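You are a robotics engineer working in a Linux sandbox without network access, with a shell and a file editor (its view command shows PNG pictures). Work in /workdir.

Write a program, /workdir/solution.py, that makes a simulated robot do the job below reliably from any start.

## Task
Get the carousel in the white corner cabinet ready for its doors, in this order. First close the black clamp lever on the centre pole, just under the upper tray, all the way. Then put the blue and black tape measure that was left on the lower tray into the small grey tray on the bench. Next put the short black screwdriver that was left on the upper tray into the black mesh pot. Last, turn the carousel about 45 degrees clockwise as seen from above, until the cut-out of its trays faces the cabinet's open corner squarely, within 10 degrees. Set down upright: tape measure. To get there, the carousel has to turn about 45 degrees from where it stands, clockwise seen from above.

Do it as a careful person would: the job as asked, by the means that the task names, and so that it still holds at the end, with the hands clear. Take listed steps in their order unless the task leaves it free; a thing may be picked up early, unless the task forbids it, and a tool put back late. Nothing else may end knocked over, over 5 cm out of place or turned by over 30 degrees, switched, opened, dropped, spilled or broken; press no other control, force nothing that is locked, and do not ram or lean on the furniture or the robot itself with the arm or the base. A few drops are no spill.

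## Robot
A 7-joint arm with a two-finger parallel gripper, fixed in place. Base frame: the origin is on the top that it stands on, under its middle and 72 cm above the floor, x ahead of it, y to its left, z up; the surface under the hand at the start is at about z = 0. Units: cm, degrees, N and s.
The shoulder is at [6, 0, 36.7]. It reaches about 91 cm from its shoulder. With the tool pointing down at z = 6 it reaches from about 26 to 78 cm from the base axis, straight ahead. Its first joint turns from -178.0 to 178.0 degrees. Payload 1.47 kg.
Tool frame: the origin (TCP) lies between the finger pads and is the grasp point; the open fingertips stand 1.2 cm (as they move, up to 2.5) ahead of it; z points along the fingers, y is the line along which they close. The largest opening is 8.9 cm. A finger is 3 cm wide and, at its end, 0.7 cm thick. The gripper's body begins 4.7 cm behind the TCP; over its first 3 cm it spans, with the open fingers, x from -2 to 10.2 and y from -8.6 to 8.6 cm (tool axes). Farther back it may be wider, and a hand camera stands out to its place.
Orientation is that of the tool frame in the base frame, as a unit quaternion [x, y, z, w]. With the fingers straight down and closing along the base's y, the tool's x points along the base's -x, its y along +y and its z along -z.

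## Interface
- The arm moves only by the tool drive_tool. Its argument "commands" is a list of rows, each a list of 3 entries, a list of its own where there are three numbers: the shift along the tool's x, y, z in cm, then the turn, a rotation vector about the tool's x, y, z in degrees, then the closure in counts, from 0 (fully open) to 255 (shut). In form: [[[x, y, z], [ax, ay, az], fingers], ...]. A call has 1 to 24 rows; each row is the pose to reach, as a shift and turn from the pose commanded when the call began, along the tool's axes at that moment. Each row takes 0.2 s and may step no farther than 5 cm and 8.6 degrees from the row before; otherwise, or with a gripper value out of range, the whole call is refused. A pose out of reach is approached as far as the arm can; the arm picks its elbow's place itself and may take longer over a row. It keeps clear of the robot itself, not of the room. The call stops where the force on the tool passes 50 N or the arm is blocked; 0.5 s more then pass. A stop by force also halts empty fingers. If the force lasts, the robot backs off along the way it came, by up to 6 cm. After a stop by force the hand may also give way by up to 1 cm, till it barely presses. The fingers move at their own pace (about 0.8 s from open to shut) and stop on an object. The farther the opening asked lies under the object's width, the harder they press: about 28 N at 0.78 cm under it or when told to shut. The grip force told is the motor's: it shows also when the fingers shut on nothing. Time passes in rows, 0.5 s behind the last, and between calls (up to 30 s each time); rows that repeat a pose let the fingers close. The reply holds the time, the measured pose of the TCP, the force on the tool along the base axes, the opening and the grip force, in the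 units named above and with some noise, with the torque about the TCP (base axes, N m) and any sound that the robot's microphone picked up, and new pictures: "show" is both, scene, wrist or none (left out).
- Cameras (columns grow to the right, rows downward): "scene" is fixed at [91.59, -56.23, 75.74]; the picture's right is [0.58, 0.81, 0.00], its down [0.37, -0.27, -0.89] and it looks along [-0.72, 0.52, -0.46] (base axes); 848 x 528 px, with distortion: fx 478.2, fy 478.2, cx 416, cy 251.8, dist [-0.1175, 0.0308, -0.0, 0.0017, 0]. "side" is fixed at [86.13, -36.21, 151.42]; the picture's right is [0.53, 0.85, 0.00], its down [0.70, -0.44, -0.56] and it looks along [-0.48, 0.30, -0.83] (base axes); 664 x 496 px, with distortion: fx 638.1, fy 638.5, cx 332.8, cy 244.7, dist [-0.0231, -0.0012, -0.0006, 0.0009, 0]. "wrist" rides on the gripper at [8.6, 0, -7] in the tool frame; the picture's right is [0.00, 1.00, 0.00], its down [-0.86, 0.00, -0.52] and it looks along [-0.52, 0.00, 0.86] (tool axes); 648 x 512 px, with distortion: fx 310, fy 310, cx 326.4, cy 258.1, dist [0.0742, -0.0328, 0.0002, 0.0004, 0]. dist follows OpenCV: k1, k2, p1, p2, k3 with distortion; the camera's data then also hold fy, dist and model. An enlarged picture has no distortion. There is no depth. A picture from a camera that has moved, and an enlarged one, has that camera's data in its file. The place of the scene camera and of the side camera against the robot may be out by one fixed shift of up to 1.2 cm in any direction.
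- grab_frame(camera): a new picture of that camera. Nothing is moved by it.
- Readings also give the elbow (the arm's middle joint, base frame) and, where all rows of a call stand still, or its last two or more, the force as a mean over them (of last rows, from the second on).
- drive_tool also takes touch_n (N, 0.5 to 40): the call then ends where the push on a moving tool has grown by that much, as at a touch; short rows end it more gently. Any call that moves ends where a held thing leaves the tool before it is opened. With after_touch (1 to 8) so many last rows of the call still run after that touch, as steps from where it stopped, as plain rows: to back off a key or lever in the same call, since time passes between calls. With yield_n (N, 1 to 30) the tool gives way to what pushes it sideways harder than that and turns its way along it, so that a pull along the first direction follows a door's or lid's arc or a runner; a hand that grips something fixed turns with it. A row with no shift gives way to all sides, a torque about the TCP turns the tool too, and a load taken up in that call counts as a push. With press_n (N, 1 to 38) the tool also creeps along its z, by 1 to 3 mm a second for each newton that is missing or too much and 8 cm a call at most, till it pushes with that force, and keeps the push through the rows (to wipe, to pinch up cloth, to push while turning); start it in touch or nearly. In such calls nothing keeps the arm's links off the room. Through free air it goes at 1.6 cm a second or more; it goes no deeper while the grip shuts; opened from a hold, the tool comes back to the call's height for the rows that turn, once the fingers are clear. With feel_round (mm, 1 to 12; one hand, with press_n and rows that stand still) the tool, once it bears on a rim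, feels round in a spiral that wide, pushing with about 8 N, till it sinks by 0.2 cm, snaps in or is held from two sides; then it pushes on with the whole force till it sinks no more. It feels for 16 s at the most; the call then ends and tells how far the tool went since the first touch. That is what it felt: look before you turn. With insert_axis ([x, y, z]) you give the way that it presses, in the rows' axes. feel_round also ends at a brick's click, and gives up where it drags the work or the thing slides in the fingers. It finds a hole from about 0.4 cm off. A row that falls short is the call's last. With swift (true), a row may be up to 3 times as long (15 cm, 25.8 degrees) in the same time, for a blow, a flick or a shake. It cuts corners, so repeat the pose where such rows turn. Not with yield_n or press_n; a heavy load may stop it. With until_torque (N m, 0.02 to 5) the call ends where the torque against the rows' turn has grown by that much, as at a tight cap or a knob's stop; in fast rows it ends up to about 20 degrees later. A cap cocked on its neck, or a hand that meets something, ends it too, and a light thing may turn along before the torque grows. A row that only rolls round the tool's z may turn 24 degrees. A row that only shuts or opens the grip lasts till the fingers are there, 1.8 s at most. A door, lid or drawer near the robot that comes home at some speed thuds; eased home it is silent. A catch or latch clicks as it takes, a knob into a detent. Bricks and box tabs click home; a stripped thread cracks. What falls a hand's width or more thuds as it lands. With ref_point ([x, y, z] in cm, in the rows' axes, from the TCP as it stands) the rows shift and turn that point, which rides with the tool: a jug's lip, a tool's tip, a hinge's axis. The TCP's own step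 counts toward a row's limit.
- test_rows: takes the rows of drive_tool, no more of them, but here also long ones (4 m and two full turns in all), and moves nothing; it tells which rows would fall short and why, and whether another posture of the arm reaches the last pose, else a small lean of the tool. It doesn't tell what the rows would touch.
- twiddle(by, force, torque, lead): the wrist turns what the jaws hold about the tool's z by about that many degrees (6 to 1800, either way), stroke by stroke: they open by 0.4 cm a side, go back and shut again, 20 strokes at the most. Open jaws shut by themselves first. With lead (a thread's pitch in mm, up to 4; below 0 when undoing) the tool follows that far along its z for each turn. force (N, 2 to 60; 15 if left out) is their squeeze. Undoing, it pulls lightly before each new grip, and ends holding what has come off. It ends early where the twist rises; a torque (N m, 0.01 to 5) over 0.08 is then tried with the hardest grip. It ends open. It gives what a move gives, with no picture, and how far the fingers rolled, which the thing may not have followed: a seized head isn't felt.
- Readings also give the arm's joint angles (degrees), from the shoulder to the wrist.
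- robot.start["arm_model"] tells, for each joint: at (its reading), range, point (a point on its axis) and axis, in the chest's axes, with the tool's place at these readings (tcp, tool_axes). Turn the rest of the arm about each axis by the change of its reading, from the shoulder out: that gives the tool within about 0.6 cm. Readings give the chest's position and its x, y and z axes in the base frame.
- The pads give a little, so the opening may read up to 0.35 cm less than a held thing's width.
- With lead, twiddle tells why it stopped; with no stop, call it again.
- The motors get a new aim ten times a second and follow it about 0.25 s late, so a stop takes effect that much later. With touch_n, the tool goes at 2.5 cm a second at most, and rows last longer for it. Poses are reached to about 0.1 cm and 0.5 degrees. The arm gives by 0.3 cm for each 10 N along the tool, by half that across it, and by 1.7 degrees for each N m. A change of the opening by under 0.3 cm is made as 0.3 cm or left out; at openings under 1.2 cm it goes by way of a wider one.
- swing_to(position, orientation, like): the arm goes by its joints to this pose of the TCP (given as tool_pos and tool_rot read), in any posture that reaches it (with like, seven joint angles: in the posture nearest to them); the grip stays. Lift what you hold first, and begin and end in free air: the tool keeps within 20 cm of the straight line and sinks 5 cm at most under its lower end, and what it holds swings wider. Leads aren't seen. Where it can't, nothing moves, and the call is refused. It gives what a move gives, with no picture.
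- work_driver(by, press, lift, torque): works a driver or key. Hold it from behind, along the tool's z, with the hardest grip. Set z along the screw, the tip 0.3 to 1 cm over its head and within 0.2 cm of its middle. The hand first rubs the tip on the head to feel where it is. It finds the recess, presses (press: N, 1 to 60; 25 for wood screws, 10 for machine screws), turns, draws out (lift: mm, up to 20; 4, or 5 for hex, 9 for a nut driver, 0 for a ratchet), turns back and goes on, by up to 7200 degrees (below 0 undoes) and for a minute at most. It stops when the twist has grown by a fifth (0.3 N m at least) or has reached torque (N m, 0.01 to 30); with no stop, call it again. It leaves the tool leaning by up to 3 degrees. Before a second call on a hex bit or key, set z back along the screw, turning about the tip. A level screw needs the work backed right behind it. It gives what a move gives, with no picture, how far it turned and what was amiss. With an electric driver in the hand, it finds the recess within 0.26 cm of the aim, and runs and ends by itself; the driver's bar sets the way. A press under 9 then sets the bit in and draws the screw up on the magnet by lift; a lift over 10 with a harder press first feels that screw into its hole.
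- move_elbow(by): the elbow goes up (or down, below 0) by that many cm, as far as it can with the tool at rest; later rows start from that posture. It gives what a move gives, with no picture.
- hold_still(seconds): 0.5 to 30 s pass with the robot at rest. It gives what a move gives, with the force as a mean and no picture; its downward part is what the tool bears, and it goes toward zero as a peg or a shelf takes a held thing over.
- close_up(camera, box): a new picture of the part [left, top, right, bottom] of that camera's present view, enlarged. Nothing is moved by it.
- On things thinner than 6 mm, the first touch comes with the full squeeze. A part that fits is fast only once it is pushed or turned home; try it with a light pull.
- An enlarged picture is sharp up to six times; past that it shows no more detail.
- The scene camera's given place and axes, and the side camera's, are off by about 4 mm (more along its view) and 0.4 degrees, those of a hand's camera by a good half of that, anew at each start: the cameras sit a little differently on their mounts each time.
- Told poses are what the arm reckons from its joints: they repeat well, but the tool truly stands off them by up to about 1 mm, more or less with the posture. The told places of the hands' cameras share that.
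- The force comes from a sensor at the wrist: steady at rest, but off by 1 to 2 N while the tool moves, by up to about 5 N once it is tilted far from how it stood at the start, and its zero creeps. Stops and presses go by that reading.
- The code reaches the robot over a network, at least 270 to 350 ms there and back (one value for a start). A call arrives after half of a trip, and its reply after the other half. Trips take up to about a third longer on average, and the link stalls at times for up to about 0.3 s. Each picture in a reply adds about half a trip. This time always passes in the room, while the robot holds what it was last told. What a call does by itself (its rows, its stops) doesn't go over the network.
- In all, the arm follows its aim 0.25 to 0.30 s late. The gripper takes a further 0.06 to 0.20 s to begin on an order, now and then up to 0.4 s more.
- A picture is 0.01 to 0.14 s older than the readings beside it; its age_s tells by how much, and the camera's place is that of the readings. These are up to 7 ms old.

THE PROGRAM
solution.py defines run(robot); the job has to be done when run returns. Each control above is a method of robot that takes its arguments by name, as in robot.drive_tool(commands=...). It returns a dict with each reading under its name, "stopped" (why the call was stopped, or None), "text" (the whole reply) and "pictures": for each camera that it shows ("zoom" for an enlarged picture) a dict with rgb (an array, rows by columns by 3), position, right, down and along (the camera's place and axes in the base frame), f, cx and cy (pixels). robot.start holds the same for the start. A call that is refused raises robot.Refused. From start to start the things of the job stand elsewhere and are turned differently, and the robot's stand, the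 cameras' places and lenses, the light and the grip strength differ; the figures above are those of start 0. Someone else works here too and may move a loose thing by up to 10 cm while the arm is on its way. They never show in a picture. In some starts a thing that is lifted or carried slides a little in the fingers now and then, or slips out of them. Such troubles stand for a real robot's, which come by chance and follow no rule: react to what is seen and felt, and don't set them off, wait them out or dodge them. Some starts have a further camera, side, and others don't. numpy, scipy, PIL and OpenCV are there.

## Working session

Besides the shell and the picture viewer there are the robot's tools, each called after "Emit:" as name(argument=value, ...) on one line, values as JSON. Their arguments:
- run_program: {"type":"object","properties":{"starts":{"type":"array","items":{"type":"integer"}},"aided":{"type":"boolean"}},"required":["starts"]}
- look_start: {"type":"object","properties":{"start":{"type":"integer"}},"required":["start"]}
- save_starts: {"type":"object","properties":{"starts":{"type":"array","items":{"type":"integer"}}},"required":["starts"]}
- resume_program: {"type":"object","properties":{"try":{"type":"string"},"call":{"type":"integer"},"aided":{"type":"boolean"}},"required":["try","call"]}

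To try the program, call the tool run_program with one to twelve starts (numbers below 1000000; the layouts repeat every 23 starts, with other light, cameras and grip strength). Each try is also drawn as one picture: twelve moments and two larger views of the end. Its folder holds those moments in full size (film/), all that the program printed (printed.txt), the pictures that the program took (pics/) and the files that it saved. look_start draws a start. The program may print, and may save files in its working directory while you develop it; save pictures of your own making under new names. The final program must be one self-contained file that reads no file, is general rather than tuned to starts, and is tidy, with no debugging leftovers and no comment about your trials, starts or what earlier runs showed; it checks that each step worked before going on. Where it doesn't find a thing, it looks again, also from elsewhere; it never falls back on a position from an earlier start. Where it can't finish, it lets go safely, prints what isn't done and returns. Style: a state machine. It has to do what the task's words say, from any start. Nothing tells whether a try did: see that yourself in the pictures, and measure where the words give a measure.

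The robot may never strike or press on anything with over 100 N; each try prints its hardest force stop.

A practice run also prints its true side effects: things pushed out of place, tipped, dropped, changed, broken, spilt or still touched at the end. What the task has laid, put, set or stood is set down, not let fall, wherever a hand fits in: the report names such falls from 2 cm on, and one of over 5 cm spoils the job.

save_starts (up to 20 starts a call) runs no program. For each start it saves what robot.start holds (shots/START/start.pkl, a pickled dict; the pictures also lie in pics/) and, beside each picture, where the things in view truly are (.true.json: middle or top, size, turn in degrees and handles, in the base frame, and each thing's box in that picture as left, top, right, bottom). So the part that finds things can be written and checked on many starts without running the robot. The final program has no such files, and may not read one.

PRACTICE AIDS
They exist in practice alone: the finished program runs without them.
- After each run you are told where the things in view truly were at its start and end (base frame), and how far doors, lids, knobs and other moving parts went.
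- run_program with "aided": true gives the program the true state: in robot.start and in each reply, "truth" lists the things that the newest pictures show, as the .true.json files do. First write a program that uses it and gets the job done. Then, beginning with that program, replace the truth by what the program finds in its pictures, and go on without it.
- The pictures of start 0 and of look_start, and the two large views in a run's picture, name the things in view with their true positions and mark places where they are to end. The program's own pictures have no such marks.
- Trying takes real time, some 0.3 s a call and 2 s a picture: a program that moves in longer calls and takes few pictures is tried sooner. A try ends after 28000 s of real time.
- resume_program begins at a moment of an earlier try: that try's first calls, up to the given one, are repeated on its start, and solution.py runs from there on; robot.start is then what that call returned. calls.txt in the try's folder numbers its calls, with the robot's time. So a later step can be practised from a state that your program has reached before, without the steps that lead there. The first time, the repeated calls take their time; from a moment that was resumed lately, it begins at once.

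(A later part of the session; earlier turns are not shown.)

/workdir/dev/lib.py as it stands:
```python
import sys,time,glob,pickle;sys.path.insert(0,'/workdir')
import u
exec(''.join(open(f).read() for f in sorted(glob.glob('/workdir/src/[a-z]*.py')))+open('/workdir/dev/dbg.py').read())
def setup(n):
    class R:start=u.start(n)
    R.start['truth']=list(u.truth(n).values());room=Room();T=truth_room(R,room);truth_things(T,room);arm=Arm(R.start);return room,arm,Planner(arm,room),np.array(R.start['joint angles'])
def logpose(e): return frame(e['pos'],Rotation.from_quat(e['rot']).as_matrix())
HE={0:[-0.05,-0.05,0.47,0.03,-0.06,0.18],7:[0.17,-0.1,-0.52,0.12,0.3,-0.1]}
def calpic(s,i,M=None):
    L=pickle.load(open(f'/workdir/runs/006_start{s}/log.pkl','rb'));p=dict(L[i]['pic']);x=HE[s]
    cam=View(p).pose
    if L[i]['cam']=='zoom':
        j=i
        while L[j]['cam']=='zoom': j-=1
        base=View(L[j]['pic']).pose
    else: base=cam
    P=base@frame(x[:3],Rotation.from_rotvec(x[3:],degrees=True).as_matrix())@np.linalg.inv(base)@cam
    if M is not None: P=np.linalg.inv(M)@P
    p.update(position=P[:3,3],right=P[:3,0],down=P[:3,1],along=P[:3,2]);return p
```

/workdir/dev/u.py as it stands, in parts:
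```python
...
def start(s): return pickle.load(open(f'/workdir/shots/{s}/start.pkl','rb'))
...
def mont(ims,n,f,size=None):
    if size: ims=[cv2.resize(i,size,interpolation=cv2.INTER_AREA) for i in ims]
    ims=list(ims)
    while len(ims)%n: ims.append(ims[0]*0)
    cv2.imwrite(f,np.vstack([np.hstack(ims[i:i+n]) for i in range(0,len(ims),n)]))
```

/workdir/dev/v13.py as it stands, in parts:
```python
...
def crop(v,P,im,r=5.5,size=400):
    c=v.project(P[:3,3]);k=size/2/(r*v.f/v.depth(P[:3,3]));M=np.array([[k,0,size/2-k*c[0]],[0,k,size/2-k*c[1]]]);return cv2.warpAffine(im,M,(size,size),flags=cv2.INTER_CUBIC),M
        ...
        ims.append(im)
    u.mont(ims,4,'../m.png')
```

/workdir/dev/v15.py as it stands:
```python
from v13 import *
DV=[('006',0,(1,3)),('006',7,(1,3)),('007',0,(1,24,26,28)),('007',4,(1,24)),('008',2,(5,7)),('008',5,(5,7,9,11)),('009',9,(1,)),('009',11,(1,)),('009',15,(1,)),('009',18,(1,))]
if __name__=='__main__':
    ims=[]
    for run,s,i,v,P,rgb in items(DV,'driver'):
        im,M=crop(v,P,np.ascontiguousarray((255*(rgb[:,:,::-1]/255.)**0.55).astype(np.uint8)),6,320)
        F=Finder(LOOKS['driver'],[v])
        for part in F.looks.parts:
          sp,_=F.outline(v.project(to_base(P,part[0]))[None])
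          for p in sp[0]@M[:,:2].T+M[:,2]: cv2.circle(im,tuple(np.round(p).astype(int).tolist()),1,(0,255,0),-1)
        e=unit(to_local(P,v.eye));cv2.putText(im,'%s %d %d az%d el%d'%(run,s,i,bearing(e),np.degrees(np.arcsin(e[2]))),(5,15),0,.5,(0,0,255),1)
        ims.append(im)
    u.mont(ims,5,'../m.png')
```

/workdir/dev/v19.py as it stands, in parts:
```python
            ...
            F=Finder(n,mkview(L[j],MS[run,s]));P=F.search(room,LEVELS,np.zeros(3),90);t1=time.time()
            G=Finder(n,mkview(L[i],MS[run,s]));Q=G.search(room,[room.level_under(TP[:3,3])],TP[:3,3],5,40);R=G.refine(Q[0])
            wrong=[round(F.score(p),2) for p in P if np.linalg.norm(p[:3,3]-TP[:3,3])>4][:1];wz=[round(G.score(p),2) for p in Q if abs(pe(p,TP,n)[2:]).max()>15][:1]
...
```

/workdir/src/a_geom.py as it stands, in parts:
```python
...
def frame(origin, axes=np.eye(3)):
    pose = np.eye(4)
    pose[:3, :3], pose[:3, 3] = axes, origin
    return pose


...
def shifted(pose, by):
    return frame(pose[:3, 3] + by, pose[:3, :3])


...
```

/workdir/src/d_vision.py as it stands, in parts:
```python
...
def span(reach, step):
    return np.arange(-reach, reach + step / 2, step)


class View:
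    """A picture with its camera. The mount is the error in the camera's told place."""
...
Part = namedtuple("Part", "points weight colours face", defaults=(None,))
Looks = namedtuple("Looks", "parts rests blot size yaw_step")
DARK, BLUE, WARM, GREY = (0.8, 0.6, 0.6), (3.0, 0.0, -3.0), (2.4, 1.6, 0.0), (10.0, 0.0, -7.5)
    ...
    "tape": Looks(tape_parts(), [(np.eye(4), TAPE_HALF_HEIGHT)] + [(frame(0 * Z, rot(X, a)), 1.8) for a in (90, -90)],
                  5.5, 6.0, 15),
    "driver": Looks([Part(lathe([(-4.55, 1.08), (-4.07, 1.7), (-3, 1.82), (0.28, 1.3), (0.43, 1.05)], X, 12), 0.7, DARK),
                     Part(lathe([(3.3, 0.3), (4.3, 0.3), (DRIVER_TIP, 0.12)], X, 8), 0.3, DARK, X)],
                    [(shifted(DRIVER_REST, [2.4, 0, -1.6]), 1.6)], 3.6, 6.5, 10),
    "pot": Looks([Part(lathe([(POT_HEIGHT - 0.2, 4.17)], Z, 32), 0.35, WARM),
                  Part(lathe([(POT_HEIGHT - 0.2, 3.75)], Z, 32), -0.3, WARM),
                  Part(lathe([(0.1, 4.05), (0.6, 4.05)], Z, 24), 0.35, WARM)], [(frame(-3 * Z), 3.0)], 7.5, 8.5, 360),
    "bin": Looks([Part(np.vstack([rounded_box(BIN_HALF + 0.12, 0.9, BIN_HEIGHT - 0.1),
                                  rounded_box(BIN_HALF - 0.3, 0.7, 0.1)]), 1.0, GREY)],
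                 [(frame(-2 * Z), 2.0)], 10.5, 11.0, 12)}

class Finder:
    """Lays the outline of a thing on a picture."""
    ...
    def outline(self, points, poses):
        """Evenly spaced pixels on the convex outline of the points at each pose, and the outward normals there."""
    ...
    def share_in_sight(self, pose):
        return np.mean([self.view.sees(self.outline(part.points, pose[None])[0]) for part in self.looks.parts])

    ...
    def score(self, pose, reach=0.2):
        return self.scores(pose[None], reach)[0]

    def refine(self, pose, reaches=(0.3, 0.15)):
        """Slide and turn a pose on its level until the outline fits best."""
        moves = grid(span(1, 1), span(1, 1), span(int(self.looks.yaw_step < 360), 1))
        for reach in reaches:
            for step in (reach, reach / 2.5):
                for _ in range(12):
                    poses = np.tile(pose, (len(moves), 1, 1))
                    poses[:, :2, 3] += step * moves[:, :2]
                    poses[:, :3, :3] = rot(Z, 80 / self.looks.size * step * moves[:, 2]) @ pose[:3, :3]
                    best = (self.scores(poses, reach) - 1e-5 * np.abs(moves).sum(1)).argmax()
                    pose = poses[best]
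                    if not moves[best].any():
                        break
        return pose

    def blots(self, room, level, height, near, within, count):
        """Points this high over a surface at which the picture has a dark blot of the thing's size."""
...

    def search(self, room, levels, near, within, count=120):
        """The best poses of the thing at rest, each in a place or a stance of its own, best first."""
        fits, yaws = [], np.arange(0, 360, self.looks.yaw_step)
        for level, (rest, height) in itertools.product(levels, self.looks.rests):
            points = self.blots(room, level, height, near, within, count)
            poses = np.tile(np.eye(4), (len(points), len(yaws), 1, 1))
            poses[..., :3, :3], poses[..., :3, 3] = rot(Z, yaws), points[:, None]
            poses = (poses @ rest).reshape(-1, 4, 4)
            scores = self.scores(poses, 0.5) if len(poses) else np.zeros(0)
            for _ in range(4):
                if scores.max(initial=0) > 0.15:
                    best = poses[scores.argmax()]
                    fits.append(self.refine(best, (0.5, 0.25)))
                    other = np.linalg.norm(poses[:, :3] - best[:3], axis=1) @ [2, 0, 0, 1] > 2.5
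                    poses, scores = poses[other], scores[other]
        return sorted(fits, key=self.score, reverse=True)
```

```bash
cd /workdir/dev; cat > v21.py <<'E'
from lib import *
from multiprocessing import Pool
cv2.setNumThreads(1)
S=list(range(23))+list(range(1012,1052))
def one(s):
    st=u.start(s);room,*_=setup(s%23);o=[]
    for c in ('scene','side'):
      v=View(st['pictures'][c])
      for n in ('pot','bin'):
        t=time.time();F=Finder(n,v);P=F.search(room,[0.],np.zeros(3),70);T=room.things[n]
        d=[np.linalg.norm(p[:2,3]-T[:2,3]) for p in P];k=next((i for i,x in enumerate(d) if x<4),-1)
        o+=[k,d[k] if k>=0 else -1,F.score(P[k]) if k>=0 else 0,max([F.score(p) for p,x in zip(P,d) if x>4],default=0),F.share_in_sight(T)]
    return o+[time.time()-t]
if __name__=='__main__':
    R=np.array(Pool(2).map(one,S))
    for s,r in zip(S,R): print(s,r)
E
python v21.py
```

```text
0 [0.   0.28 0.61 0.23 1.   0.   0.36 0.83 0.   1.   0.   1.97 0.67 0.26 1.   0.   2.07 0.88 0.44 1.   0.09]
1 [-1.   -1.    0.    0.24  1.    0.    3.38  0.43  0.41  1.    0.    0.27  0.72  0.24  1.    0.    0.1   0.92  0.55  1.    0.09]
2 [-1.   -1.    0.    0.22  1.    0.    1.63  0.69  0.48  1.    0.    0.72  0.59  0.24  1.    0.    0.69  0.87  0.    1.    0.09]
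3 [-1.   -1.    0.    0.    1.    0.    1.83  0.83  0.    1.   -1.   -1.    0.    0.23  1.    0.    1.21  0.87  0.54  1.    0.09]
4 [-1.   -1.    0.    0.    1.    0.    1.89  0.91  0.    1.   -1.   -1.    0.    0.26  1.    0.    1.06  0.91  0.    1.    0.1 ]
5 [-1.   -1.    0.    0.    1.    0.    1.2   0.88  0.    1.   -1.   -1.    0.    0.    1.    0.    1.27  0.88  0.    1.    0.1 ]
6 [-1.   -1.    0.    0.    1.    0.    1.4   0.8   0.38  1.   -1.   -1.    0.    0.26  1.    0.    1.02  0.86  0.    1.    0.09]
7 [0.   1.25 0.77 0.   1.   0.   1.25 0.85 0.   1.   0.   0.8  0.67 0.19 1.   0.   0.92 0.91 0.43 1.   0.08]
8 [-1.   -1.    0.    0.21  1.    0.    1.19  0.7   0.    1.    0.    0.7   0.72  0.23  1.   -1.   -1.    0.    0.48  1.    0.09]
9 [-1.   -1.    0.    0.21  1.    0.    1.14  0.85  0.    1.    0.    1.12  0.54  0.28  1.    0.    1.14  0.9   0.    1.    0.09]
10 [-1.   -1.    0.    0.23  1.    0.    2.22  0.89  0.43  1.   -1.   -1.    0.    0.22  1.    0.    0.92  0.88  0.    1.    0.08]
11 [-1.   -1.    0.    0.27  1.    0.    0.35  0.91  0.    1.   -1.   -1.    0.    0.23  1.    0.    0.32  0.89  0.55  1.    0.09]
12 [-1.   -1.    0.    0.24  1.   -1.   -1.    0.    0.54  1.   -1.   -1.    0.    0.22  1.   -1.   -1.    0.    0.47  1.    0.09]
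13 [-1.   -1.    0.    0.21  1.    0.    1.6   0.8   0.    1.    0.    0.28  0.71  0.19  1.   -1.   -1.    0.    0.51  1.    0.09]
14 [-1.   -1.    0.    0.27  1.    0.    2.38  0.52  0.49  1.   -1.   -1.    0.    0.17  1.    0.    1.63  0.9   0.    1.    0.08]
15 [-1.   -1.    0.    0.22  1.    0.    0.57  0.87  0.36  1.   -1.   -1.    0.    0.27  1.    0.    0.92  0.88  0.59  1.    0.09]
16 [-1.   -1.    0.    0.    1.    0.    1.95  0.89  0.    1.   -1.   -1.    0.    0.    1.    0.    1.27  0.85  0.    1.    0.08]
17 [-1.   -1.    0.    0.    1.    0.    2.01  0.91  0.52  1.   -1.   -1.    0.    0.    1.    0.    1.06  0.86  0.    1.    0.09]
18 [-1.   -1.    0.    0.21  1.    0.    0.75  0.84  0.35  1.   -1.   -1.    0.    0.23  1.    0.    0.25  0.86  0.    1.    0.09]
19 [-1.   -1.    0.    0.23  1.   -1.   -1.    0.    0.52  1.   -1.   -1.    0.    0.26  1.    0.    0.46  0.73  0.    1.    0.1 ]
20 [-1.   -1.    0.    0.31  1.    0.    1.2   0.84  0.    1.   -1.   -1.    0.    0.    1.    0.    1.98  0.89  0.    1.    0.09]
21 [-1.   -1.    0.    0.23  1.    0.    0.21  0.9   0.46  1.    0.    1.58  0.44  0.24  1.    0.    1.39  0.89  0.    1.    0.09]
22 [-1.   -1.    0.    0.27  1.    0.    1.12  0.91  0.35  1.   -1.   -1.    0.    0.23  1.    0.    0.88  0.85  0.49  1.    0.1 ]
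1012 [-1.   -1.    0.    0.25  1.    0.    1.3   0.86  0.44  1.   -1.   -1.    0.    0.    1.    0.    0.85  0.78  0.    1.    0.11]
1013 [0.   3.3  0.68 0.21 1.   0.   2.45 0.78 0.42 1.   0.   0.28 0.65 0.23 1.   0.   0.32 0.93 0.   1.   0.09]
1014 [ 1.    0.57  0.26  0.27  1.   -1.   -1.    0.    0.43  1.    2.    1.03  0.2   0.3   1.   -1.   -1.    0.    0.55  1.    0.09]
1015 [-1.   -1.    0.    0.23  1.    0.    0.72  0.89  0.61  1.    1.    0.25  0.27  0.28  1.    0.    0.75  0.83  0.6   1.    0.09]
1016 [-1.   -1.    0.    0.    1.    0.    0.51  0.93  0.    1.   -1.   -1.    0.    0.21  1.    0.    1.18  0.78  0.    1.    0.09]
1017 [-1.   -1.    0.    0.25  1.    0.    0.18  0.86  0.    1.    2.    1.57  0.28  0.31  1.    0.    0.61  0.87  0.    1.    0.08]
1018 [-1.   -1.    0.    0.    1.    0.    1.81  0.89  0.    1.    0.    1.8   0.63  0.25  1.    0.    1.49  0.89  0.61  1.    0.1 ]
1019 [-1.   -1.    0.    0.27  1.    0.    0.58  0.91  0.51  1.   -1.   -1.    0.    0.25  1.    0.    1.1   0.85  0.    1.    0.09]
1020 [-1.   -1.    0.    0.    1.    0.    1.7   0.77  0.59  1.   -1.   -1.    0.    0.17  1.    0.    1.01  0.64  0.36  1.    0.1 ]
1021 [0.   1.83 0.71 0.   1.   0.   1.26 0.87 0.   1.   0.   0.81 0.62 0.24 1.   0.   0.71 0.91 0.   1.   0.09]
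1022 [-1.   -1.    0.    0.31  1.    0.    0.8   0.84  0.    1.   -1.   -1.    0.    0.25  1.    0.    0.3   0.86  0.    1.    0.09]
1023 [-1.   -1.    0.    0.23  1.    0.    0.51  0.85  0.    1.   -1.   -1.    0.    0.3   1.    0.    1.28  0.81  0.    1.    0.09]
1024 [-1.   -1.    0.    0.    1.   -1.   -1.    0.    0.44  1.   -1.   -1.    0.    0.3   1.   -1.   -1.    0.    0.58  1.    0.09]
1025 [-1.   -1.    0.    0.    1.    0.    2.47  0.77  0.41  1.   -1.   -1.    0.    0.21  1.   -1.   -1.    0.    0.42  1.    0.08]
1026 [-1.   -1.    0.    0.16  1.    0.    1.36  0.76  0.    1.   -1.   -1.    0.    0.2   1.    0.    1.08  0.9   0.51  1.    0.08]
1027 [-1.   -1.    0.    0.    1.    0.    1.91  0.94  0.    1.    0.    1.57  0.31  0.25  1.    0.    2.02  0.92  0.    1.    0.08]
1028 [-1.   -1.    0.    0.28  1.    0.    1.43  0.76  0.43  1.   -1.   -1.    0.    0.27  1.    0.    0.84  0.85  0.    1.    0.09]
1029 [-1.   -1.    0.    0.25  1.    0.    2.23  0.89  0.    1.   -1.   -1.    0.    0.16  1.    0.    1.13  0.93  0.    1.    0.1 ]
1030 [-1.   -1.    0.    0.21  1.    0.    0.65  0.82  0.    1.   -1.   -1.    0.    0.28  1.    0.    0.98  0.66  0.    1.    0.09]
1031 [-1.   -1.    0.    0.    1.   -1.   -1.    0.    0.39  1.   -1.   -1.    0.    0.27  1.   -1.   -1.    0.    0.58  1.    0.09]
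1032 [-1.   -1.    0.    0.27  1.    0.    1.95  0.89  0.55  1.   -1.   -1.    0.    0.2   1.    0.    1.32  0.89  0.    1.    0.08]
1033 [-1.   -1.    0.    0.19  1.    0.    1.78  0.9   0.43  1.   -1.   -1.    0.    0.2   1.    0.    1.14  0.94  0.    1.    0.09]
1034 [-1.   -1.    0.    0.    1.   -1.   -1.    0.    0.43  1.   -1.   -1.    0.    0.    1.    0.    1.45  0.8   0.    1.    0.09]
1035 [-1.   -1.    0.    0.27  1.    0.    0.63  0.88  0.    1.   -1.   -1.    0.    0.28  1.    0.    1.2   0.82  0.    1.    0.09]
1036 [-1.   -1.    0.    0.29  1.    0.    0.55  0.83  0.48  1.   -1.   -1.    0.    0.    1.    0.    0.93  0.94  0.    1.    0.09]
1037 [ 0.    2.1   0.19  0.13  1.   -1.   -1.    0.    0.31  1.   -1.   -1.    0.    0.17  1.   -1.   -1.    0.    0.48  1.    0.09]
1038 [-1.   -1.    0.    0.18  1.    0.    0.64  0.85  0.    1.    0.    0.92  0.63  0.3   1.    0.    0.8   0.92  0.    1.    0.09]
1039 [-1.   -1.    0.    0.19  1.    0.    0.85  0.9   0.58  1.   -1.   -1.    0.    0.13  1.    0.    0.86  0.88  0.    1.    0.1 ]
1040 [-1.   -1.    0.    0.24  1.    0.    1.21  0.88  0.    1.    0.    2.73  0.3   0.    1.    0.    2.15  0.89  0.    1.    0.09]
1041 [-1.   -1.    0.    0.    1.    0.    0.6   0.87  0.    1.   -1.   -1.    0.    0.    1.    0.    0.95  0.91  0.    1.    0.09]
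1042 [0.   0.87 0.73 0.   1.   0.   0.64 0.82 0.47 1.   0.   0.67 0.66 0.22 1.   0.   0.78 0.88 0.   1.   0.08]
1043 [ 0.    0.92  0.62  0.    1.   -1.   -1.    0.    0.42  1.    0.    1.8   0.72  0.27  1.    0.    1.8   0.85  0.    1.    0.09]
1044 [-1.   -1.    0.    0.21  1.    2.    2.17  0.32  0.4   1.   -1.   -1.    0.    0.26  1.    0.    0.32  0.92  0.    1.    0.08]
1045 [-1.   -1.    0.    0.28  1.    0.    1.58  0.83  0.    1.   -1.   -1.    0.    0.23  1.    0.    2.86  0.84  0.    1.    0.1 ]
1046 [-1.   -1.    0.    0.32  1.    0.    1.11  0.73  0.    1.   -1.   -1.    0.    0.28  1.    0.    1.03  0.89  0.49  1.    0.09]
1047 [0.   0.72 0.72 0.18 1.   0.   0.59 0.87 0.   1.   0.   1.6  0.66 0.29 1.   0.   2.32 0.38 0.29 1.   0.09]
1048 [-1.   -1.    0.    0.17  1.    0.    1.35  0.85  0.    1.   -1.   -1.    0.    0.16  1.    0.    3.02  0.41  0.4   1.    0.09]
1049 [-1.   -1.    0.    0.23  1.    0.    2.2   0.92  0.55  1.   -1.   -1.    0.    0.19  1.    0.    2.79  0.86  0.    1.    0.08]
1050 [-1.   -1.    0.    0.23  1.    0.    1.36  0.82  0.    1.    0.    1.68  0.62  0.25  1.    0.    1.34  0.91  0.42  1.    0.09]
1051 [-1.   -1.    0.    0.18  1.    0.    1.39  0.88  0.    1.   -1.   -1.    0.    0.    1.    0.    1.88  0.93  0.44  1.    0.08]
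```

```bash
cd /workdir; python - <<'E'
p='src/d_vision.py';s=open(p).read()
s=s.replace("def search(self, room, levels, near, within, count=120):","def search(self, room, levels, near, within):")
s=s.replace("fits, yaws = [], np.arange(0, 360, self.looks.yaw_step)","fits, yaws = [], self.looks.yaws")
s=s.replace("points = self.blots(room, level, height, near, within, count)","points = self.blots(room, level, height, near, within, self.looks.tries)")
s=s.replace("span(int(self.looks.yaw_step < 360), 1)","span(int(len(self.looks.yaws) > 1), 1)")
s=s.replace('"parts rests blot size yaw_step"','"parts rests blot size yaws tries"')
s=s.replace("5.5, 6.0, 15),","5.5, 6.0, np.arange(0, 360, 15), 100),")
s=s.replace("3.6, 6.5, 10),","3.6, 6.5, np.arange(0, 360, 10), 100),")
s=s.replace("[(frame(-3 * Z), 3.0)], 7.5, 8.5, 360),","[(frame(-3 * Z), 3.0)], 7.5, 8.5, np.zeros(1), 8000),")
s=s.replace("10.5, 11.0, 12)}","10.5, 11.0, np.arange(0, 180, 15), 1000)}")
open(p,'w').write(s)
E
cd dev; sed -i 's/TP\[:3,3\],5,40)/TP[:3,3],4)/' v19.py; python v21.py | awk '{gsub(/[\[\]]/,"");print}' | awk '$2!="0." || $7!="0." || $12!="0." || $17!="0." || $4<0.5 || $9<0.6'
```

```text
2 1.   0.6  0.22 0.22 1.   0.   1.63 0.68 0.48 1.   0.   0.72 0.59 0.24 1.   0.   0.69 0.88 0.42 1.   0.18
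3 0.   2.72 0.46 0.27 1.   0.   1.83 0.83 0.54 1.   1.   1.05 0.24 0.25 1.   0.   1.27 0.87 0.54 1.   0.19
4 -1.   -1.    0.    0.29  1.    0.    1.89  0.91  0.54  1.    1.    0.65  0.3   0.31  1.    0.    1.06  0.91  0.6   1.    0.21
5 3.   0.63 0.24 0.25 1.   0.   1.2  0.88 0.49 1.   0.   1.52 0.32 0.25 1.   0.   1.32 0.88 0.   1.   0.22
6 0.   1.56 0.46 0.22 1.   0.   1.4  0.8  0.42 1.   0.   1.18 0.3  0.26 1.   0.   0.97 0.86 0.52 1.   0.19
10 0.   2.8  0.45 0.23 1.   0.   2.22 0.89 0.44 1.   0.   1.   0.51 0.28 1.   0.   0.93 0.88 0.   1.   0.19
11 0.   0.54 0.4  0.27 1.   0.   0.35 0.91 0.53 1.   0.   0.56 0.29 0.26 1.   0.   0.32 0.89 0.55 1.   0.18
12 2.   2.41 0.26 0.27 1.   0.   2.5  0.81 0.54 1.   0.   1.42 0.27 0.25 1.   0.   3.86 0.69 0.51 1.   0.19
14 2.   0.6  0.22 0.27 1.   0.   0.51 0.92 0.49 1.   0.   0.99 0.32 0.23 1.   0.   1.66 0.9  0.   1.   0.19
15 0.   0.49 0.31 0.26 1.   0.   0.57 0.87 0.59 1.   0.   0.27 0.31 0.27 1.   0.   0.92 0.88 0.59 1.   0.19
16 0.   2.98 0.28 0.18 1.   0.   1.95 0.89 0.43 1.   0.   1.66 0.34 0.28 1.   0.   1.34 0.85 0.61 1.   0.21
19 -1.   -1.    0.    0.25  1.    0.    1.03  0.82  0.52  1.    0.    0.68  0.33  0.26  1.    0.    0.46  0.74  0.37  1.    0.19
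20 0.   1.41 0.47 0.31 1.   0.   1.2  0.84 0.48 1.   0.   1.61 0.34 0.27 1.   0.   1.99 0.89 0.   1.   0.2 
21 0.   0.5  0.3  0.25 1.   0.   0.22 0.9  0.47 1.   0.   1.58 0.44 0.24 1.   0.   1.39 0.89 0.47 1.   0.2 
1012 0.   1.72 0.45 0.25 1.   0.   1.3  0.86 0.44 1.   2.   1.47 0.29 0.3  1.   0.   0.85 0.78 0.   1.   0.18
1014  1.    0.57  0.26  0.27  1.    0.    1.84  0.77  0.54  1.   -1.   -1.    0.    0.3   1.    0.    2.5   0.73  0.62  1.    0.18
1015 0.   1.02 0.29 0.26 1.   0.   0.72 0.9  0.61 1.   2.   0.25 0.27 0.29 1.   0.   0.75 0.83 0.6  1.   0.19
1016 0.   0.89 0.37 0.23 1.   0.   0.51 0.93 0.59 1.   0.   1.67 0.41 0.26 1.   0.   1.18 0.78 0.5  1.   0.22
1017 0.   1.64 0.31 0.25 1.   0.   0.18 0.86 0.48 1.   2.   1.57 0.28 0.31 1.   0.   0.65 0.87 0.61 1.   0.2 
1019 0.   0.97 0.48 0.27 1.   0.   0.58 0.91 0.58 1.   3.   0.63 0.25 0.32 1.   0.   1.1  0.85 0.58 1.   0.19
1020 0.   1.6  0.33 0.25 1.   0.   1.77 0.77 0.59 1.   0.   1.17 0.44 0.24 1.   0.   1.07 0.62 0.54 1.   0.21
1022 0.   0.11 0.49 0.31 1.   0.   0.8  0.84 0.42 1.   0.   0.65 0.34 0.29 1.   0.   0.4  0.86 0.   1.   0.18
1023 0.   0.8  0.49 0.25 1.   0.   0.51 0.85 0.49 1.   0.   0.91 0.52 0.3  1.   0.   1.28 0.81 0.5  1.   0.19
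1024 0.   0.18 0.35 0.24 1.   0.   0.49 0.82 0.44 1.   3.   0.97 0.26 0.3  1.   0.   2.09 0.76 0.58 1.   0.2 
1025  0.    3.05  0.33  0.25  1.    0.    2.43  0.77  0.54  1.   -1.   -1.    0.    0.31  1.    0.    1.32  0.73  0.56  1.    0.29
1026 0.   1.54 0.38 0.18 1.   0.   1.35 0.76 0.31 1.   0.   2.47 0.31 0.24 1.   0.   1.03 0.9  0.51 1.   0.18
1027 0.   1.36 0.27 0.26 1.   0.   1.9  0.94 0.55 1.   0.   1.84 0.31 0.29 1.   0.   2.02 0.92 0.57 1.   0.19
1028 0.   1.3  0.4  0.28 1.   0.   1.43 0.76 0.55 1.   0.   1.2  0.29 0.27 1.   0.   0.84 0.85 0.49 1.   0.2 
1029 0.   1.78 0.33 0.29 1.   0.   2.23 0.88 0.57 1.   0.   1.21 0.52 0.27 1.   0.   1.1  0.93 0.55 1.   0.2 
1030  0.    1.25  0.28  0.25  1.    0.    0.72  0.82  0.57  1.   -1.   -1.    0.    0.31  1.    0.    0.98  0.66  0.59  1.    0.18
1031 3.   0.97 0.26 0.31 1.   0.   1.48 0.84 0.6  1.   0.   1.18 0.38 0.28 1.   0.   2.76 0.8  0.57 1.   0.18
1032 0.   2.13 0.28 0.26 1.   0.   1.95 0.89 0.54 1.   0.   1.45 0.34 0.25 1.   0.   1.32 0.89 0.61 1.   0.19
1033 0.   1.45 0.29 0.25 1.   0.   1.78 0.9  0.44 1.   1.   0.65 0.3  0.31 1.   0.   1.14 0.94 0.49 1.   0.22
1034 0.   0.65 0.47 0.25 1.   0.   0.96 0.82 0.62 1.   0.   0.68 0.26 0.25 1.   0.   1.45 0.8  0.53 1.   0.19
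1035 0.   2.26 0.27 0.27 1.   0.   0.63 0.88 0.46 1.   1.   0.85 0.27 0.28 1.   0.   1.2  0.82 0.51 1.   0.19
1036 0.   1.02 0.62 0.29 1.   0.   0.55 0.83 0.42 1.   1.   0.25 0.28 0.29 1.   0.   0.95 0.94 0.55 1.   0.2 
1037 -1.   -1.    0.    0.28  1.    0.    0.3   0.73  0.51  1.   -1.   -1.    0.    0.24  1.    0.    2.87  0.62  0.56  1.    0.19
1039 0.   1.   0.29 0.26 1.   0.   0.89 0.9  0.58 1.   2.   1.08 0.28 0.31 1.   0.   0.85 0.88 0.53 1.   0.21
1040 1.   1.1  0.23 0.28 1.   0.   1.21 0.88 0.57 1.   0.   2.73 0.3  0.27 1.   0.   2.15 0.89 0.49 1.   0.2 
1041 0.   0.78 0.34 0.26 1.   0.   0.6  0.87 0.52 1.   1.   1.01 0.29 0.29 1.   0.   0.95 0.91 0.63 1.   0.19
1045 3.   2.24 0.24 0.28 1.   0.   1.58 0.83 0.54 1.   0.   3.08 0.31 0.27 1.   0.   2.77 0.84 0.   1.   0.2 
1046 0.   1.63 0.33 0.32 1.   0.   1.11 0.73 0.58 1.   0.   1.46 0.32 0.28 1.   0.   0.96 0.89 0.57 1.   0.19
1048 -1.   -1.    0.    0.27  1.    0.    1.35  0.85  0.58  1.    0.    0.87  0.4   0.26  1.    0.    0.9   0.8   0.43  1.    0.19
1049 0.   1.79 0.3  0.26 1.   0.   2.2  0.92 0.55 1.   1.   2.34 0.28 0.3  1.   0.   2.79 0.86 0.47 1.   0.18
1051 0.   1.48 0.31 0.24 1.   0.   1.39 0.88 0.43 1.   0.   1.44 0.31 0.28 1.   0.   1.84 0.94 0.47 1.   0.2 
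```

```bash
cd /workdir/dev; cat > v22.py <<'E'
from v13 import *
ims=[]
for s in (0,2,4,5,12,14,19,1014,1037,1048,1045,1031):
    st=u.start(s);room,*_=setup(s%23)
    for c in ('scene','side'):
        v=View(st['pictures'][c]);T=room.things['pot'];im,M=crop(v,shifted(T,5*Z),np.ascontiguousarray(st['pictures'][c]['rgb'][:,:,::-1]),14,260)
        F=Finder('pot',v)
        for part in F.looks.parts:
            for p in F.outline(part.points,T[None])[0][0][::3]@M[:,:2].T+M[:,2]: cv2.circle(im,tuple(np.round(p).astype(int).tolist()),1,(0,255,0),-1)
        cv2.putText(im,str(s),(5,15),0,.6,(0,0,255),1);ims.append(im)
u.mont(ims,6,'../m.png')
E
python v22.py
```

```text
(no output)
```

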